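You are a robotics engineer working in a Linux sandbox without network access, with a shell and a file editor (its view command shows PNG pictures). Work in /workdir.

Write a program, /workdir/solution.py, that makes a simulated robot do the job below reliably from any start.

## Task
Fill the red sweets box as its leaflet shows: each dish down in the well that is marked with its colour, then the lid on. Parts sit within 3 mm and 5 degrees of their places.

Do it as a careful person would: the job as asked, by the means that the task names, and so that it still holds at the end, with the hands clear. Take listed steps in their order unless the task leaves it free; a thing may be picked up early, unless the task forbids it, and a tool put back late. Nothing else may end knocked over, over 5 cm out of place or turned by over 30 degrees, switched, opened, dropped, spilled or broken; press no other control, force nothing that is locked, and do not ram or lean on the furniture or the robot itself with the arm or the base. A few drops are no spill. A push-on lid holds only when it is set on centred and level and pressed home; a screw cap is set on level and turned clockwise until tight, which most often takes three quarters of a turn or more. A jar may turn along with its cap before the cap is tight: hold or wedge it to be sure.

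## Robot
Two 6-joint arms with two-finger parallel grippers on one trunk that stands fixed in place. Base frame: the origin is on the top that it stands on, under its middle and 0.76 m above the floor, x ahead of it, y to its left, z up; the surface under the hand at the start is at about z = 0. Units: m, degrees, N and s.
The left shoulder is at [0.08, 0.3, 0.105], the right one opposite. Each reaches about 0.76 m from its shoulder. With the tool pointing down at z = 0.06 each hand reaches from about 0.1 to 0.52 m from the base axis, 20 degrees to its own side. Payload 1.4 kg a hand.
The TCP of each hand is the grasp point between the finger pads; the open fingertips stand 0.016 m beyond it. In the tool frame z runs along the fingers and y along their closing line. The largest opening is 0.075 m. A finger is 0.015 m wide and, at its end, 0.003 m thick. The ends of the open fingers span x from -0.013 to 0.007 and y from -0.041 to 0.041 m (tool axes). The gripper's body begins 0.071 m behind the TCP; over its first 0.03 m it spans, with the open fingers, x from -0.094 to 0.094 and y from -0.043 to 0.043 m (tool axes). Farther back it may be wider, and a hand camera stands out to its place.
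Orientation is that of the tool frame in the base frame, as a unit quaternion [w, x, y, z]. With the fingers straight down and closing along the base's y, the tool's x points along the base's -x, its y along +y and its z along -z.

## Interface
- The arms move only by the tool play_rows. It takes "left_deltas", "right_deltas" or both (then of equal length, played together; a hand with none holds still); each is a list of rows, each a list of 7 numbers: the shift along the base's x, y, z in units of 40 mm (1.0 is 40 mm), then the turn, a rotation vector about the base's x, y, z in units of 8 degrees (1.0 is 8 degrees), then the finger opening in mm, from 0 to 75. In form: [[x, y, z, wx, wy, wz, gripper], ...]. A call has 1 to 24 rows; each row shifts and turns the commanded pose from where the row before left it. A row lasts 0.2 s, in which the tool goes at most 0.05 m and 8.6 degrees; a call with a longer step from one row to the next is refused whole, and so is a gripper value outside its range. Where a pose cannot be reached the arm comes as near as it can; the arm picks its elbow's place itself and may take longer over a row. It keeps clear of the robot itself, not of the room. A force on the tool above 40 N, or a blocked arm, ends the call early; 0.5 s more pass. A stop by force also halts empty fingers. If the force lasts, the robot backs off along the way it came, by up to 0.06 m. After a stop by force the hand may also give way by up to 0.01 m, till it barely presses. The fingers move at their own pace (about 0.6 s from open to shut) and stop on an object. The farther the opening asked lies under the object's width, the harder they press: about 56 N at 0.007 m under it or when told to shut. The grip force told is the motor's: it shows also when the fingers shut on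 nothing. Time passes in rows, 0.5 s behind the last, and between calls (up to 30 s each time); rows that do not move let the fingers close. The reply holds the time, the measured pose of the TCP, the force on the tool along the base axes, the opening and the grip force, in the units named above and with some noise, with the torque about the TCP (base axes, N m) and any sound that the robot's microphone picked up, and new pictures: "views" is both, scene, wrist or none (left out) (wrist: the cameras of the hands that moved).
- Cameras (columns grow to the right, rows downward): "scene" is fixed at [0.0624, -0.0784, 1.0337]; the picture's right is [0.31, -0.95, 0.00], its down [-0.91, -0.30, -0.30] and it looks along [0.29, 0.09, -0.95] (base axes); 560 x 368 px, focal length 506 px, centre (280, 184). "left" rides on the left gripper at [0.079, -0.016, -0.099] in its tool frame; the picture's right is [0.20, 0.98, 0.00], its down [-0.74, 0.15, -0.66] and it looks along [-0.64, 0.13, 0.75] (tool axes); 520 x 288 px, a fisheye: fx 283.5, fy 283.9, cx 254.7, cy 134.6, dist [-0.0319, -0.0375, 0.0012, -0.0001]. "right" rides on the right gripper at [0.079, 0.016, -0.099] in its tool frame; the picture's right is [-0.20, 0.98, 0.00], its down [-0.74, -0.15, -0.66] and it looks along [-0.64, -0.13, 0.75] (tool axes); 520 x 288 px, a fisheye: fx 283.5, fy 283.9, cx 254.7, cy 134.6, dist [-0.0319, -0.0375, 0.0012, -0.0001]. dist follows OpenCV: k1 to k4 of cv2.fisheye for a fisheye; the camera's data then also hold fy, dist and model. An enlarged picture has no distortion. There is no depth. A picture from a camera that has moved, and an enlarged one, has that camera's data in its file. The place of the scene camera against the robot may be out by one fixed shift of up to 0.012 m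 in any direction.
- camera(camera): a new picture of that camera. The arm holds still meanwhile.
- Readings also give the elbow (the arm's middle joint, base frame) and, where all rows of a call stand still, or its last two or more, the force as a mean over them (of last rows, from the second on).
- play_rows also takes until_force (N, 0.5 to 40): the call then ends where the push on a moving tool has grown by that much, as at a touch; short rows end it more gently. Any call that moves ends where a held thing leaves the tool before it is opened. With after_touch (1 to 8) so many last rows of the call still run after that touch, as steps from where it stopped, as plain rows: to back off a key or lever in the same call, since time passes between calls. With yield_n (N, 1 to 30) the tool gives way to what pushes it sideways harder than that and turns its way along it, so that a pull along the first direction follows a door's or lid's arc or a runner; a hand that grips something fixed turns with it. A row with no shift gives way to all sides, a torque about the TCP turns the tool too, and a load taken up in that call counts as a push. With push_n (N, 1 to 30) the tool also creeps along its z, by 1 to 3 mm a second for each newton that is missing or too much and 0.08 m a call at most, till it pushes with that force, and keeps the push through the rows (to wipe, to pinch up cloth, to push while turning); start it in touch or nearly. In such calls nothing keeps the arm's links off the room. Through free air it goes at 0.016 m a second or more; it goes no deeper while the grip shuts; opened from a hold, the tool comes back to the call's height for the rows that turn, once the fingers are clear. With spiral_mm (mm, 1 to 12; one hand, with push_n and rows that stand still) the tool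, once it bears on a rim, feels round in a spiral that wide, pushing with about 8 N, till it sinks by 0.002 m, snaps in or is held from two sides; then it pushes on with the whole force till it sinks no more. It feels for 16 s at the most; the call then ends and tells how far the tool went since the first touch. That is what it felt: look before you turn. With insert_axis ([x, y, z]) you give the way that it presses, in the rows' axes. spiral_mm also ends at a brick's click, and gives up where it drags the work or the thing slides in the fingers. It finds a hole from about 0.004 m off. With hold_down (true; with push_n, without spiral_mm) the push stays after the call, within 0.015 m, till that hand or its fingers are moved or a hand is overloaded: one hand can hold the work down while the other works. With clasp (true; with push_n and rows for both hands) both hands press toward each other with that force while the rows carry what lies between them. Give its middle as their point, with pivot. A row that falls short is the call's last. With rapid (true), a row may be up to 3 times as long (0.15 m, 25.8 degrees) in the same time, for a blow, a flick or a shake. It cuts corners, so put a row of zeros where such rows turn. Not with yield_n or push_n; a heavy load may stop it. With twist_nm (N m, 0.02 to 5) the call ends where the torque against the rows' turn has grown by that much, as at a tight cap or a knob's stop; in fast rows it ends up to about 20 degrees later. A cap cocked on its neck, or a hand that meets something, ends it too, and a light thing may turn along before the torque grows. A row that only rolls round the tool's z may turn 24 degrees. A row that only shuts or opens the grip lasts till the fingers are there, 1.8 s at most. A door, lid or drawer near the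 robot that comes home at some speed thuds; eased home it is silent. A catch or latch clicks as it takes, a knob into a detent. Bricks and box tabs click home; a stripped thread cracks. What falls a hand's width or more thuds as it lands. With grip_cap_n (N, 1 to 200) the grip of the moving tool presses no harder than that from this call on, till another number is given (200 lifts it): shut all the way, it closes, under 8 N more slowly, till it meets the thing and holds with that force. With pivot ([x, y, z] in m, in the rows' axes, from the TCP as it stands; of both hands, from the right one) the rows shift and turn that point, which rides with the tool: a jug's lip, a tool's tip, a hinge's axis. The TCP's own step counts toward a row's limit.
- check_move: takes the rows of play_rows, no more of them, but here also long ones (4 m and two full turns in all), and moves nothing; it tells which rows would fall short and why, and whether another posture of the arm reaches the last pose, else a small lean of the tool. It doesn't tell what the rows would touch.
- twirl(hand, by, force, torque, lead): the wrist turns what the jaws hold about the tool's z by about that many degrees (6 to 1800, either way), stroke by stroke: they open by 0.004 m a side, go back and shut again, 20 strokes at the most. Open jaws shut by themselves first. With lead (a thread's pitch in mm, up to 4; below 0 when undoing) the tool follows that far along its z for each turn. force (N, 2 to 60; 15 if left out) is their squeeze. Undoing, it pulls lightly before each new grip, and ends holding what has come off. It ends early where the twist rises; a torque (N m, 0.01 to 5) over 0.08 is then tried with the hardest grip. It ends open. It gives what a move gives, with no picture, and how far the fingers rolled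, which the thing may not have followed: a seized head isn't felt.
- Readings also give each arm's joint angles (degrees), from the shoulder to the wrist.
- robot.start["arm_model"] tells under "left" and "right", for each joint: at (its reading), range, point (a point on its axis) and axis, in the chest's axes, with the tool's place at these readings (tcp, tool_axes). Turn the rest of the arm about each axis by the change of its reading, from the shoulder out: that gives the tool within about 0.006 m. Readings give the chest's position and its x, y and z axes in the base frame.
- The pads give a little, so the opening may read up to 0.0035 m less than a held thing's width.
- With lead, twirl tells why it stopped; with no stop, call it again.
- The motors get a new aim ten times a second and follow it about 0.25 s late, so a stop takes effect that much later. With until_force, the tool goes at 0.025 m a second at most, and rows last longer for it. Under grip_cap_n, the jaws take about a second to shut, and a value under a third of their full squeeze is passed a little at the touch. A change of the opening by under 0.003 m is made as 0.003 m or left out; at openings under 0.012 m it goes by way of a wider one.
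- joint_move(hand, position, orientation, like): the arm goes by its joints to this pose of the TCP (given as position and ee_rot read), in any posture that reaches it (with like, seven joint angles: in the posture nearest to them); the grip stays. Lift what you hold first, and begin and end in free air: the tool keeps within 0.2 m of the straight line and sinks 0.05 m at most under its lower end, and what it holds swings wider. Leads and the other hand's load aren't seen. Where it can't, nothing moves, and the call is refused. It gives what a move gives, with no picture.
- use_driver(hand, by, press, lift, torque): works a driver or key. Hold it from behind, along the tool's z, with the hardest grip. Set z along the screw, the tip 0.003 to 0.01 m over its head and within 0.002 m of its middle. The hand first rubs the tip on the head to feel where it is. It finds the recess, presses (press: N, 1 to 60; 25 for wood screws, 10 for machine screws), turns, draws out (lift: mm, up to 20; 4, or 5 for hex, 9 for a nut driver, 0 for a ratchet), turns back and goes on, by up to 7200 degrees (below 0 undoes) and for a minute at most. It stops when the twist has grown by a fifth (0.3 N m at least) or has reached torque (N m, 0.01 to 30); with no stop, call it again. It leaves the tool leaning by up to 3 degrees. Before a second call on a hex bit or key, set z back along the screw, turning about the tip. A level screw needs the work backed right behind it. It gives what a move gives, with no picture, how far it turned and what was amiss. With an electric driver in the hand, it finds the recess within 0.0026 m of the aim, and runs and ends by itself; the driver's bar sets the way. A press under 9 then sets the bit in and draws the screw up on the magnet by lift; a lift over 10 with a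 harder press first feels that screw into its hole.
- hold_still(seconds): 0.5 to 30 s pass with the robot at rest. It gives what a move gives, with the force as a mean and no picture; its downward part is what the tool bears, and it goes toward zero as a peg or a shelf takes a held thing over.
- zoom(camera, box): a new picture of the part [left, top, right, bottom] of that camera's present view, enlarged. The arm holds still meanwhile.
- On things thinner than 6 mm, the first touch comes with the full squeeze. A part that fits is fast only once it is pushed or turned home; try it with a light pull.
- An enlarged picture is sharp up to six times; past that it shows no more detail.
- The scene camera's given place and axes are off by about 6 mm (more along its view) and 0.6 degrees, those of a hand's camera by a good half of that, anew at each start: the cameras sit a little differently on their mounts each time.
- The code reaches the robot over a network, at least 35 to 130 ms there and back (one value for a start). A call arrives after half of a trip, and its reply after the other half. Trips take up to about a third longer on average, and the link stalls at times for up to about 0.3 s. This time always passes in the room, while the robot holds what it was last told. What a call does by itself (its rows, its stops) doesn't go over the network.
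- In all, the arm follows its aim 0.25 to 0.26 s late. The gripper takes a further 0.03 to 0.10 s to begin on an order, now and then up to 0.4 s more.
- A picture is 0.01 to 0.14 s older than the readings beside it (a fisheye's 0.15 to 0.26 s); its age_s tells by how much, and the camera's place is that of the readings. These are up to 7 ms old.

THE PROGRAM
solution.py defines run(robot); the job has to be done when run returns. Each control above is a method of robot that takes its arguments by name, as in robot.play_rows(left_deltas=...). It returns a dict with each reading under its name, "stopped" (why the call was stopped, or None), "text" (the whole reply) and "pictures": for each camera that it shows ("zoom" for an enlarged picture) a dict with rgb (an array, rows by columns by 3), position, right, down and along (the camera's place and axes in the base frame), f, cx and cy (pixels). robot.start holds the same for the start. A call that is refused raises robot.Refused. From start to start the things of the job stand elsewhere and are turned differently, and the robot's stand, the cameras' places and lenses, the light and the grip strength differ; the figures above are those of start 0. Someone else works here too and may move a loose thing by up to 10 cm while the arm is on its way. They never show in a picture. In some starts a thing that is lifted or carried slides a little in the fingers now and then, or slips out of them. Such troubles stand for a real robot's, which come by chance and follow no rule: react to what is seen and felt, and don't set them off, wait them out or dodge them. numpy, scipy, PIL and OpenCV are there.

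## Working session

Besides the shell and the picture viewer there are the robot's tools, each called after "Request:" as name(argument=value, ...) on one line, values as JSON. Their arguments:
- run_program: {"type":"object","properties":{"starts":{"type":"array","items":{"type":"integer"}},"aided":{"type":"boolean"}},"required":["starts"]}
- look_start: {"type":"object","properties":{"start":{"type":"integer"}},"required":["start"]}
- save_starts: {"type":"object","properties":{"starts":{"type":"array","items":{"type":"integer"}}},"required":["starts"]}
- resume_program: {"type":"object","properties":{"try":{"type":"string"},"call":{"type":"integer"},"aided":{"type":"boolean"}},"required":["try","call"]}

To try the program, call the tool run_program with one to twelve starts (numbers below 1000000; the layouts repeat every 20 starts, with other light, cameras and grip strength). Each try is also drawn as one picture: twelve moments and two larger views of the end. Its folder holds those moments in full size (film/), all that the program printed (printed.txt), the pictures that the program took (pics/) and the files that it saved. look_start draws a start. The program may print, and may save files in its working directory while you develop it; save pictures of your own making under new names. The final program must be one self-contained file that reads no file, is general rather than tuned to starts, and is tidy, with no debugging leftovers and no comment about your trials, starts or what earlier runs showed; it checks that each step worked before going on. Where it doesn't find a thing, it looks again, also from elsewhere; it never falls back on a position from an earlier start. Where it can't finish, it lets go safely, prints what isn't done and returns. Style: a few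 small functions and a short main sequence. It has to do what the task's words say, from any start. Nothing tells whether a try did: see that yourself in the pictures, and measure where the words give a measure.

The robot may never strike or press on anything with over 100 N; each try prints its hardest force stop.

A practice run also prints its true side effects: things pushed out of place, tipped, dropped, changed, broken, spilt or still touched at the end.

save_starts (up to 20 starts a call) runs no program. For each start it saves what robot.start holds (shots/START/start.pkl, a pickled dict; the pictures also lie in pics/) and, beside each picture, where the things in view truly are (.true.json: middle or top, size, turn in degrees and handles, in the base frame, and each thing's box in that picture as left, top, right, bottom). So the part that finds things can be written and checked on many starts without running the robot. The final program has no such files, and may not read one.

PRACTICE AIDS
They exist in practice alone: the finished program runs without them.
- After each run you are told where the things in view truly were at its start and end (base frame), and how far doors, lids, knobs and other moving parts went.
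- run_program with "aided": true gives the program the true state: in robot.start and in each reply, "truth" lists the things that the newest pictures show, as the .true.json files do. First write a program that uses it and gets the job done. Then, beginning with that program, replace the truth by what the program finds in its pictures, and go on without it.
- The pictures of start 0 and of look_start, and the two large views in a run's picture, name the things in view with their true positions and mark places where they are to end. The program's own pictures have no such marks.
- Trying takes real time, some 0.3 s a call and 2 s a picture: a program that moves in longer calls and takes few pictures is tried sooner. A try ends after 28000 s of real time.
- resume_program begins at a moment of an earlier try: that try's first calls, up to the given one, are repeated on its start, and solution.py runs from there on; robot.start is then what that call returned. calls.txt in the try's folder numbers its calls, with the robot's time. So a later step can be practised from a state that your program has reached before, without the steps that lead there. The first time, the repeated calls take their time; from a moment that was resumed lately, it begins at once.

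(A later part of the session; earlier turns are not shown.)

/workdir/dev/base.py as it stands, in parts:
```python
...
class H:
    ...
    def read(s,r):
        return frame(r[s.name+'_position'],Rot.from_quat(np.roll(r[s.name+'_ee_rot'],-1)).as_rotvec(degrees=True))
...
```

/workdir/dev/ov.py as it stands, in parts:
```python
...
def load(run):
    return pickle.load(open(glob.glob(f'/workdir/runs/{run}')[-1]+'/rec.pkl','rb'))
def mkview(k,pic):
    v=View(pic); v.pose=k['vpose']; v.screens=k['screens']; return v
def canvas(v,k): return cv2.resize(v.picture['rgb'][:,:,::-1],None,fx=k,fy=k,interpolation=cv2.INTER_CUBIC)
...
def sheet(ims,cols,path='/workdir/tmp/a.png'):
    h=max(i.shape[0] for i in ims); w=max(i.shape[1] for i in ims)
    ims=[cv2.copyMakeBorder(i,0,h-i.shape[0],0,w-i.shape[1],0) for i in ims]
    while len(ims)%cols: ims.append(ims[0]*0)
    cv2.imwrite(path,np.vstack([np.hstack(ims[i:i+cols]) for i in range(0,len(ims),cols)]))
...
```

Request:
run_program(starts=[0,12,14,16,17,18,19,25], aided=true)

```text
start 0: the program ran to its end; ended at 1941 s after 1034 calls; force stops 0; side effects: none; picture: runs/014_start0/film.png
truly, at the start (base frame, m): sweets box base middle [0.359, -0.008, 0.011], turned -91.0 degrees; coconut dish middle [0.18, 0.171, 0.015], turned -92.0 degrees; melon seed dish middle [0.432, 0.192, 0.015], turned -90.0 degrees; winter melon dish middle [0.184, 0.3, 0.015], turned -23.0 degrees; kumquat dish middle [0.344, 0.194, 0.015], turned -83.0 degrees; tamarind dish middle [0.305, 0.362, 0.015], turned -108.0 degrees; ginger dish middle [0.411, 0.327, 0.015], turned -82.0 degrees; lotus seed dish middle [0.174, 0.019, 0.023], turned -61.0 degrees; sweets box lid middle [0.255, -0.298, 0.041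], turned -81.0 degrees; sweets box leaflet middle [0.608, 0.108, 0.133], turned -88.0 degrees; dining chair middle [0.55, 0.403, -0.342], turned 0.0 degrees
truly, at the end (base frame, m): sweets box base middle [0.359, -0.008, 0.011], turned -91.0 degrees; coconut dish middle [0.18, 0.171, 0.015], turned -92.0 degrees; melon seed dish middle [0.432, 0.109, 0.028], turned -29.0 degrees; winter melon dish middle [0.184, 0.3, 0.015], turned -23.0 degrees; kumquat dish middle [0.344, 0.194, 0.015], turned -83.0 degrees; tamarind dish middle [0.305, 0.362, 0.015], turned -108.0 degrees; ginger dish middle [0.411, 0.327, 0.015], turned -82.0 degrees; lotus seed dish middle [0.174, 0.019, 0.023], turned -61.0 degrees; sweets box lid middle [0.255, -0.298, 0.041], turned -81.0 degrees
red: it slipped out of the fingers
red: it or the box is not to be found
red: it or the box is not to be found
red: it or the box is not to be found
red: it or the box is not to be found
red: it or the box is not to be found
red: it or the box is not to be found
red: it or the box is not to be found
Not in place: red, white, orange, green, yellow, brown, pink, lid.
calls 1034 cpu 313

start 12: the program ran to its end; ended at 377 s after 309 calls; force stops 0; side effects: none; picture: runs/014_start12/film.png
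truly, at the start (base frame, m): sweets box base middle [0.355, 0.0, 0.011], turned -90.0 degrees; coconut dish middle [0.145, 0.121, 0.015], turned 16.0 degrees; melon seed dish middle [0.445, 0.2, 0.015], turned -94.0 degrees; winter melon dish middle [0.204, 0.343, 0.015], turned 4.0 degrees; kumquat dish middle [0.315, 0.198, 0.015], turned -95.0 degrees; tamarind dish middle [0.345, 0.336, 0.015], turned -103.0 degrees; ginger dish middle [0.486, 0.332, 0.015], turned -84.0 degrees; lotus seed dish middle [0.428, -0.167, 0.023], turned -89.0 degrees; sweets box lid middle [0.258, -0.289, 0.041], turned -85.0 degrees; sweets box leaflet middle [0.641, 0.074, 0.133], turned -90.0 degrees
truly, at the end (base frame, m): sweets box base middle [0.355, 0.0, 0.011], turned -90.0 degrees; coconut dish middle [0.42, 0.0, 0.027], turned -90.0 degrees; melon seed dish middle [0.387, 0.055, 0.027], turned -30.0 degrees; winter melon dish middle [0.323, 0.055, 0.027], turned 30.0 degrees; kumquat dish middle [0.291, 0.0, 0.027], turned 90.0 degrees; tamarind dish middle [0.323, -0.055, 0.027], turned 150.0 degrees; ginger dish middle [0.388, -0.056, 0.027], turned -150.0 degrees; lotus seed dish middle [0.355, 0.0, 0.035], turned -90.0 degrees; sweets box lid middle [0.355, -0.001, 0.053], turned -30.0 degrees
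red: it is not where it was
orange: it slipped out of the fingers
green: it slipped out of the fingers
yellow: it slipped out of the fingers
brown: it slipped out of the fingers
lid: it slipped out of the fingers
The box is filled and closed.
calls 309 cpu 34

start 14: the program ran to its end; ended at 1883 s after 1030 calls; force stops 0; side effects: none; picture: runs/014_start14/film.png
truly, at the start (base frame, m): sweets box base middle [0.355, 0.0, 0.011], turned -90.0 degrees; coconut dish middle [0.163, -0.076, 0.015], turned -99.0 degrees; melon seed dish middle [0.458, 0.201, 0.015], turned -99.0 degrees; winter melon dish middle [0.133, 0.135, 0.015], turned -129.0 degrees; kumquat dish middle [0.253, 0.199, 0.015], turned -118.0 degrees; tamarind dish middle [0.273, 0.344, 0.015], turned -110.0 degrees; ginger dish middle [0.42, 0.354, 0.015], turned -86.0 degrees; lotus seed dish middle [0.44, -0.164, 0.023], turned -86.0 degrees; sweets box lid middle [0.272, -0.311, 0.041], turned -93.0 degrees; sweets box leaflet middle [0.625, 0.093, 0.133], turned -91.0 degrees
truly, at the end (base frame, m): sweets box base middle [0.355, 0.0, 0.011], turned -90.0 degrees; coconut dish middle [0.163, -0.076, 0.015], turned -99.0 degrees; melon seed dish middle [0.444, 0.12, 0.028], turned -32.0 degrees; winter melon dish middle [0.133, 0.135, 0.015], turned -129.0 degrees; kumquat dish middle [0.253, 0.199, 0.015], turned -118.0 degrees; tamarind dish middle [0.273, 0.344, 0.015], turned -110.0 degrees; ginger dish middle [0.42, 0.354, 0.015], turned -86.0 degrees; lotus seed dish middle [0.44, -0.164, 0.023], turned -86.0 degrees; sweets box lid middle [0.272, -0.311, 0.041], turned -93.0 degrees
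red: it slipped out of the fingers
red: it or the box is not to be found
red: it or the box is not to be found
red: it or the box is not to be found
red: it or the box is not to be found
red: it or the box is not to be found
red: it or the box is not to be found
red: it or the box is not to be found
Not in place: red, white, orange, green, yellow, brown, pink, lid.
calls 1030 cpu 308

start 16: the program ran to its end; ended at 1961 s after 1220 calls; force stops 0; side effects: none; picture: runs/014_start16/film.png
truly, at the start (base frame, m): sweets box base middle [0.355, 0.0, 0.011], turned -90.0 degrees; coconut dish middle [0.171, 0.031, 0.015], turned -80.0 degrees; melon seed dish middle [0.471, 0.201, 0.015], turned -91.0 degrees; winter melon dish middle [0.265, 0.325, 0.015], turned -90.0 degrees; kumquat dish middle [0.366, 0.225, 0.015], turned -91.0 degrees; tamarind dish middle [0.179, 0.256, 0.015], turned -73.0 degrees; ginger dish middle [0.525, 0.345, 0.015], turned -103.0 degrees; lotus seed dish middle [0.47, -0.165, 0.023], turned -80.0 degrees; sweets box lid middle [0.312, -0.297, 0.041], turned -87.0 degrees; sweets box leaflet middle [0.63, 0.047, 0.133], turned -92.0 degrees
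truly, at the end (base frame, m): sweets box base middle [0.355, 0.0, 0.011], turned -90.0 degrees; coconut dish middle [0.419, 0.0, 0.027], turned -89.0 degrees; melon seed dish middle [0.387, 0.056, 0.027], turned -30.0 degrees; winter melon dish middle [0.323, 0.055, 0.027], turned 30.0 degrees; kumquat dish middle [0.29, 0.0, 0.027], turned 90.0 degrees; tamarind dish middle [0.323, -0.055, 0.027], turned 149.0 degrees; ginger dish middle [0.387, -0.056, 0.027], turned -150.0 degrees; lotus seed dish middle [0.358, -0.001, 0.049], turned -72.0 degrees; sweets box lid middle [0.312, -0.297, 0.041], turned -87.0 degrees
brown: it slipped out of the fingers
pink: it slipped out of the fingers
pink: it or the box is not to be found
pink: it or the box is not to be found
pink: it or the box is not to be found
pink: it or the box is not to be found
pink: it or the box is not to be found
pink: it or the box is not to be found
pink: it or the box is not to be found
Not in place: pink, lid.
calls 1220 cpu 93

start 17: the program ran to its end; ended at 1959 s after 1250 calls; force stops 0; side effects: none; picture: runs/014_start17/film.png
truly, at the start (base frame, m): sweets box base middle [0.355, 0.0, 0.011], turned -90.0 degrees; coconut dish middle [0.16, 0.171, 0.015], turned -89.0 degrees; melon seed dish middle [0.442, 0.198, 0.015], turned -83.0 degrees; winter melon dish middle [0.202, 0.358, 0.015], turned -174.0 degrees; kumquat dish middle [0.342, 0.196, 0.015], turned -96.0 degrees; tamarind dish middle [0.311, 0.335, 0.015], turned -86.0 degrees; ginger dish middle [0.501, 0.329, 0.015], turned -103.0 degrees; lotus seed dish middle [0.47, -0.165, 0.023], turned -80.0 degrees; sweets box lid middle [0.308, -0.295, 0.041], turned -91.0 degrees;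 sweets box leaflet middle [0.622, 0.044, 0.133], turned -92.0 degrees
truly, at the end (base frame, m): sweets box base middle [0.355, 0.0, 0.011], turned -90.0 degrees; coconut dish middle [0.419, 0.0, 0.027], turned -90.0 degrees; melon seed dish middle [0.387, 0.056, 0.027], turned -30.0 degrees; winter melon dish middle [0.323, 0.055, 0.027], turned 31.0 degrees; kumquat dish middle [0.29, 0.0, 0.027], turned 90.0 degrees; tamarind dish middle [0.322, -0.055, 0.027], turned 150.0 degrees; ginger dish middle [0.387, -0.056, 0.027], turned -150.0 degrees; lotus seed dish middle [0.358, -0.002, 0.047], turned -50.0 degrees; sweets box lid middle [0.308, -0.295, 0.041], turned -91.0 degrees
white: it is not where it was
orange: it slipped out of the fingers
green: it slipped out of the fingers
yellow: it slipped out of the fingers
yellow: it slipped out of the fingers
brown: it slipped out of the fingers
pink: it slipped out of the fingers
pink: it slipped out of the fingers
pink: it or the box is not to be found
pink: it or the box is not to be found
pink: it or the box is not to be found
pink: it or the box is not to be found
pink: it or the box is not to be found
pink: it or the box is not to be found
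Not in place: pink, lid.
calls 1250 cpu 115

start 18: the program ran to its end; ended at 1986 s after 1127 calls; force stops 0; side effects: none; picture: runs/014_start18/film.png
truly, at the start (base frame, m): sweets box base middle [0.355, 0.0, 0.011], turned -90.0 degrees; coconut dish middle [0.149, 0.129, 0.015], turned 108.0 degrees; melon seed dish middle [0.465, 0.193, 0.015], turned -94.0 degrees; winter melon dish middle [0.213, 0.273, 0.015], turned -70.0 degrees; kumquat dish middle [0.145, -0.019, 0.015], turned -177.0 degrees; tamarind dish middle [0.346, 0.223, 0.015], turned -76.0 degrees; ginger dish middle [0.523, 0.349, 0.015], turned -104.0 degrees; lotus seed dish middle [0.415, -0.201, 0.023], turned -84.0 degrees; sweets box lid middle [0.253, -0.271, 0.041], turned 89.0 degrees; sweets box leaflet middle [0.63, 0.04, 0.133], turned -88.0 degrees
truly, at the end (base frame, m): sweets box base middle [0.355, 0.0, 0.011], turned -90.0 degrees; coconut dish middle [0.419, 0.0, 0.027], turned -91.0 degrees; melon seed dish middle [0.387, 0.055, 0.027], turned -29.0 degrees; winter melon dish middle [0.213, 0.273, 0.015], turned -70.0 degrees; kumquat dish middle [0.217, -0.005, 0.028], turned 88.0 degrees; tamarind dish middle [0.346, 0.223, 0.015], turned -76.0 degrees; ginger dish middle [0.523, 0.349, 0.015], turned -104.0 degrees; lotus seed dish middle [0.415, -0.201, 0.023], turned -84.0 degrees; sweets box lid middle [0.253, -0.271, 0.041], turned 89.0 degrees
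red: it is not where it was
white: it slipped out of the fingers
orange: it slipped out of the fingers
orange: it or the box is not to be found
orange: it or the box is not to be found
orange: it or the box is not to be found
orange: it or the box is not to be found
orange: it or the box is not to be found
orange: it or the box is not to be found
orange: it or the box is not to be found
Not in place: orange, green, yellow, brown, pink, lid.
calls 1127 cpu 311

start 19: the program ran to its end; ended at 457 s after 333 calls; force stops 0; side effects: none; picture: runs/014_start19/film.png
truly, at the start (base frame, m): sweets box base middle [0.355, 0.0, 0.011], turned -90.0 degrees; coconut dish middle [0.163, 0.04, 0.015], turned -65.0 degrees; melon seed dish middle [0.429, 0.196, 0.015], turned -98.0 degrees; winter melon dish middle [0.189, 0.339, 0.015], turned -115.0 degrees; kumquat dish middle [0.189, 0.203, 0.015], turned -95.0 degrees; tamarind dish middle [0.343, 0.332, 0.015], turned -94.0 degrees; ginger dish middle [0.529, 0.33, 0.015], turned -78.0 degrees; lotus seed dish middle [0.47, -0.165, 0.023], turned -80.0 degrees; sweets box lid middle [0.285, -0.311, 0.041], turned -109.0 degrees; sweets box leaflet middle [0.619, 0.02, 0.133], turned -90.0 degrees
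truly, at the end (base frame, m): sweets box base middle [0.355, 0.0, 0.011], turned -90.0 degrees; coconut dish middle [0.419, 0.0, 0.027], turned -90.0 degrees; melon seed dish middle [0.387, 0.056, 0.027], turned -30.0 degrees; winter melon dish middle [0.323, 0.056, 0.027], turned 30.0 degrees; kumquat dish middle [0.291, 0.001, 0.027], turned 90.0 degrees; tamarind dish middle [0.322, -0.056, 0.027], turned 150.0 degrees; ginger dish middle [0.387, -0.055, 0.027], turned -150.0 degrees; lotus seed dish middle [0.355, 0.0, 0.035], turned -90.0 degrees; sweets box lid middle [0.354, 0.001, 0.053], turned -90.0 degrees
white: it slipped out of the fingers
The box is filled and closed.
calls 333 cpu 39

start 25: the program ran to its end; ended at 1981 s after 1084 calls; force stops 0; side effects: none; picture: runs/014_start25/film.png
truly, at the start (base frame, m): sweets box base middle [0.355, 0.0, 0.011], turned -90.0 degrees; coconut dish middle [0.139, 0.106, 0.015], turned -70.0 degrees; melon seed dish middle [0.466, 0.195, 0.015], turned -100.0 degrees; winter melon dish middle [0.203, 0.342, 0.015], turned 4.0 degrees; kumquat dish middle [0.348, 0.202, 0.015], turned -79.0 degrees; tamarind dish middle [0.349, 0.334, 0.015], turned -74.0 degrees; ginger dish middle [0.46, 0.34, 0.015], turned -102.0 degrees; lotus seed dish middle [0.47, -0.165, 0.023], turned -80.0 degrees; sweets box lid middle [0.293, -0.311, 0.041], turned -106.0 degrees; sweets box leaflet middle [0.62, 0.036, 0.133], turned -91.0 degrees; dining chair middle [0.55, 0.403, -0.342], turned 0.0 degrees
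truly, at the end (base frame, m): sweets box base middle [0.355, 0.0, 0.011], turned -90.0 degrees; coconut dish middle [0.35, 0.009, 0.042], turned -60.0 degrees; melon seed dish middle [0.387, 0.056, 0.027], turned -30.0 degrees; winter melon dish middle [0.203, 0.342, 0.015], turned 4.0 degrees; kumquat dish middle [0.348, 0.202, 0.015], turned -79.0 degrees; tamarind dish middle [0.349, 0.334, 0.015], turned -74.0 degrees; ginger dish middle [0.46, 0.34, 0.015], turned -102.0 degrees; lotus seed dish middle [0.47, -0.165, 0.023], turned -80.0 degrees; sweets box lid middle [0.293, -0.311, 0.041], turned -106.0 degrees
red: it slipped out of the fingers
white: it slipped out of the fingers
white: it or the box is not to be found
white: it or the box is not to be found
white: it or the box is not to be found
white: it or the box is not to be found
white: it or the box is not to be found
white: it or the box is not to be found
white: it or the box is not to be found
Not in place: white, orange, green, yellow, brown, pink, lid.
calls 1084 cpu 312
```

```bash
cd /workdir; for r in runs/014_*; do echo == $r; grep -E "INJECTED|< find_again|SETBACK find_again" $r/log.txt | sed -E "s/^ *//; s/'name': '[a-z ]*', //; s/'size'.*'yaw'/'yaw'/; s/, 'foot_top_z.*//" | cut -c1-170 | head -14; done
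```

```text
== runs/014_start0
[30 50s] INJECTED DROP red 6 8 (396.4,58.1,72.5 yaw 46.8 tilt -0.4,-0.3) {'centre': [0.432, 0.109, 0.028], 'yaw': -29.0, 'tilt': 90}
[52 87s] ! SETBACK find_again it is not where it was
== runs/014_start12
[27 45s] < find_again ('(454.8,121.5,-1.6 yaw -0.8 tilt 0.6,-0.2)', {'centre': [0.455, 0.121, 0.015], 'yaw': -91.0, 'tilt': 0
[94 121s] INJECTED DROP orange 13 15 (291.4,8.3,71.6 yaw -165.4 tilt 0.4,-0.4) {'centre': [0.292, 0.011, 0.037], 'yaw': 105.0, 'tilt': 4}
[100 128s] < find_again ('(294.2,1.3,11.7 yaw -166.1 tilt 0.5,-3.4)', {'centre': [0.292, 0.011, 0.037], 'yaw': 105.0, 'tilt': 4
[144 170s] INJECTED DROP green 9 9 (242.9,350.7,69.7 yaw -179.9 tilt -0.3,-0.3) {'centre': [0.228, 0.339, 0.015], 'yaw': 72.0, 'tilt': 0}
[152 184s] < find_again ('(227.5,344.1,-0.4 yaw 161.3 tilt -2.1,-1.5)', {'centre': [0.228, 0.339, 0.015], 'yaw': 72.0, 'tilt': 0
[194 232s] INJECTED DROP yellow 14 14 (383.4,-57.2,68.9 yaw -59.8 tilt 0.4,0.4) {'centre': [0.387, -0.056, 0.027], 'yaw': -150.0, 'tilt': 0}
[200 240s] < find_again ('(388.3,-58.2,13.3 yaw -60.3 tilt 0.5,-0.8)', {'centre': [0.387, -0.056, 0.027], 'yaw': -150.0, 'tilt': 0
[215 263s] INJECTED DROP brown 13 13 (324.8,-59.3,71.1 yaw -119.7 tilt 0.2,0.2) {'centre': [0.323, -0.055, 0.027], 'yaw': 150.0, 'tilt': 0}
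[221 269s] < find_again ('(322.5,-61.2,12.6 yaw -119.7 tilt 0.9,-1.0)', {'centre': [0.323, -0.055, 0.027], 'yaw': 150.0, 'tilt': 0
[268 330s] INJECTED DROP lid 9 11 (343.9,-37.7,81.9 yaw 49.1 tilt -0.1,-0.1) {'centre': [0.334, -0.046, 0.072], 'yaw': -39.0, 'tilt': 17}
[274 336s] < find_again ('(340.5,-39.6,33.0 yaw 46.8 tilt 2.9,-17.0)', {'centre': [0.334, -0.046, 0.072], 'yaw': -39.0, 'tilt': 17
== runs/014_start14
[32 48s] INJECTED DROP red 6 8 (400.0,81.2,71.4 yaw 45.0 tilt -0.1,0.3) {'centre': [0.444, 0.12, 0.028], 'yaw': -32.0, 'tilt': 90}
[48 83s] ! SETBACK find_again it is not where it was
== runs/014_start16
[165 198s] INJECTED DROP brown 5 7 (178.0,132.8,71.2 yaw 49.2 tilt -0.2,0.3) {'centre': [0.183, 0.145, 0.015], 'yaw': -37.0, 'tilt': 0}
[173 209s] < find_again ('(177.2,136.7,0.4 yaw 52.8 tilt -1.0,0.0)', {'centre': [0.183, 0.145, 0.015], 'yaw': -37.0, 'tilt': 0
[222 275s] INJECTED DROP pink 9 9 (344.1,18.8,69.0 yaw 3.9 tilt 0.4,1.3) {'centre': [0.358, -0.001, 0.049], 'yaw': -72.0, 'tilt': 63}
[238 308s] ! SETBACK find_again it is not where it was
== runs/014_start17
[72 125s] < find_again ('(221.7,245.0,3.8 yaw -4.2 tilt 1.3,1.5)', {'centre': [0.224, 0.244, 0.015], 'yaw': -92.0, 'tilt': 0
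[116 184s] INJECTED DROP orange 12 15 (300.8,27.9,71.1 yaw -150.8 tilt 0.5,-0.1) {'centre': [0.298, 0.024, 0.037], 'yaw': 116.0, 'tilt': 14}
[122 192s] < find_again ('(300.1,23.3,24.3 yaw -155.5 tilt -5.8,12.1)', {'centre': [0.298, 0.024, 0.037], 'yaw': 116.0, 'tilt': 14
[165 246s] < find_again ('(201.4,361.6,1.2 yaw -84.5 tilt -1.2,2.7)', {'centre': [0.202, 0.358, 0.015], 'yaw': -174.0, 'tilt': 0
[180 268s] INJECTED DROP green 14 14 (317.1,56.2,74.6 yaw 117.8 tilt -0.3,-0.2) {'centre': [0.319, 0.059, 0.032], 'yaw': 27.0, 'tilt': 12}
[186 276s] < find_again ('(317.6,58.8,17.9 yaw 117.2 tilt 0.0,-11.2)', {'centre': [0.319, 0.059, 0.032], 'yaw': 27.0, 'tilt': 12
[235 342s] < find_again ('(503.9,333.4,-3.2 yaw -11.0 tilt 2.2,-0.8)', {'centre': [0.503, 0.329, 0.015], 'yaw': -101.0, 'tilt': 0
[251 364s] INJECTED DROP yellow 7 14 (426.2,151.0,71.1 yaw -33.9 tilt -0.3,0.9) {'centre': [0.427, 0.15, 0.015], 'yaw': -127.0, 'tilt': 0}
[267 405s] ! SETBACK find_again it is not where it was
[322 476s] INJECTED DROP brown 10 13 (321.2,20.3,69.8 yaw -95.3 tilt 0.1,0.5) {'centre': [0.314, 0.008, 0.057], 'yaw': 170.0, 'tilt': 0}
[328 483s] < find_again ('(313.2,2.5,43.4 yaw -100.5 tilt 0.6,-0.6)', {'centre': [0.314, 0.008, 0.057], 'yaw': 170.0, 'tilt': 0
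[377 536s] < find_again ('(455.2,-181.7,-0.0 yaw 7.3 tilt -0.6,-0.7)', {'centre': [0.455, -0.179, 0.023], 'yaw': -80.0, 'tilt': 0
[392 553s] INJECTED DROP pink 8 8 (362.0,0.1,68.4 yaw 57.3 tilt 0.4,0.2) {'centre': [0.358, -0.002, 0.047], 'yaw': -50.0, 'tilt': 42}
[408 586s] ! SETBACK find_again it is not where it was
== runs/014_start18
[27 44s] < find_again ('(461.7,124.3,-3.6 yaw -4.3 tilt 0.0,-0.6)', {'centre': [0.462, 0.125, 0.015], 'yaw': -93.0, 'tilt': 0
[71 86s] INJECTED DROP white 6 8 (175.3,106.5,72.7 yaw -105.1 tilt -0.1,0.2) {'centre': [0.173, 0.101, 0.015], 'yaw': 167.0, 'tilt': 0}
[77 94s] < find_again ('(177.1,99.8,-0.2 yaw -104.5 tilt 0.7,-0.6)', {'centre': [0.173, 0.101, 0.015], 'yaw': 167.0, 'tilt': 0
[129 161s] INJECTED DROP orange 8 10 (265.6,-1.2,72.0 yaw -170.3 tilt 0.8,-0.3) {'centre': [0.217, -0.005, 0.028], 'yaw': 88.0, 'tilt': 90}
[145 197s] ! SETBACK find_again it is not where it was
== runs/014_start19
[45 62s] < find_again ('(164.7,42.2,2.5 yaw 24.9 tilt -0.8,-0.1)', {'centre': [0.163, 0.04, 0.015], 'yaw': -65.0, 'tilt': 0
[61 80s] INJECTED DROP white 7 10 (346.6,12.1,73.6 yaw 7.6 tilt -0.2,-0.1) {'centre': [0.356, 0.005, 0.039], 'yaw': -36.0, 'tilt': 36}
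[69 92s] < find_again ('(361.1,6.6,24.3 yaw 49.4 tilt -8.8,-19.0)', {'centre': [0.356, 0.005, 0.039], 'yaw': -36.0, 'tilt': 36
[81 120s] < find_again ('(388.1,12.8,4.4 yaw 53.9 tilt 2.4,14.6)', {'centre': [0.356, 0.005, 0.039], 'yaw': -36.0, 'tilt': 36
[91 144s] < find_again ('(362.3,11.6,26.0 yaw 51.7 tilt -4.1,-29.2)', {'centre': [0.356, 0.005, 0.039], 'yaw': -36.0, 'tilt': 36
== runs/014_start25
[30 47s] INJECTED DROP red 4 8 (430.0,131.0,69.0 yaw 15.4 tilt 0.3,0.3) {'centre': [0.435, 0.138, 0.015], 'yaw': -66.0, 'tilt': 0}
[36 54s] < find_again ('(438.9,130.2,0.8 yaw 20.8 tilt -0.7,-1.1)', {'centre': [0.435, 0.138, 0.015], 'yaw': -66.0, 'tilt': 0
[86 118s] INJECTED DROP white 8 11 (349.4,27.8,71.1 yaw 4.3 tilt -0.3,0.0) {'centre': [0.35, 0.009, 0.042], 'yaw': -60.0, 'tilt': 30}
[102 154s] ! SETBACK find_again it is not where it was
```

```bash
cd /workdir/dev; cat > t25.py <<'EOF'
from ev import *
import re
ims=[]
for run,part in (('014_start0','red'),('014_start18','orange'),('014_start16','pink'),('014_start25','white')):
    L=open(f'../runs/{run}/log.txt').read(); n=int(re.findall(r'\[(\d+) \d+s\] INJECTED DROP '+part,L)[-1])
    looks=[(a,r) for name,a,r in load(run) if name=='sight' and a['name']=='look' and a['n']>n][:3]
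    for a,r in looks:
        im=canvas(mkview(a,r),1); cv2.putText(im,f"{run} {a['n']}",(5,20),0,.6,(0,255,255),2); ims.append(im)
sheet(ims,3)
EOF
python3 t25.py
```

```text
(no output)
```

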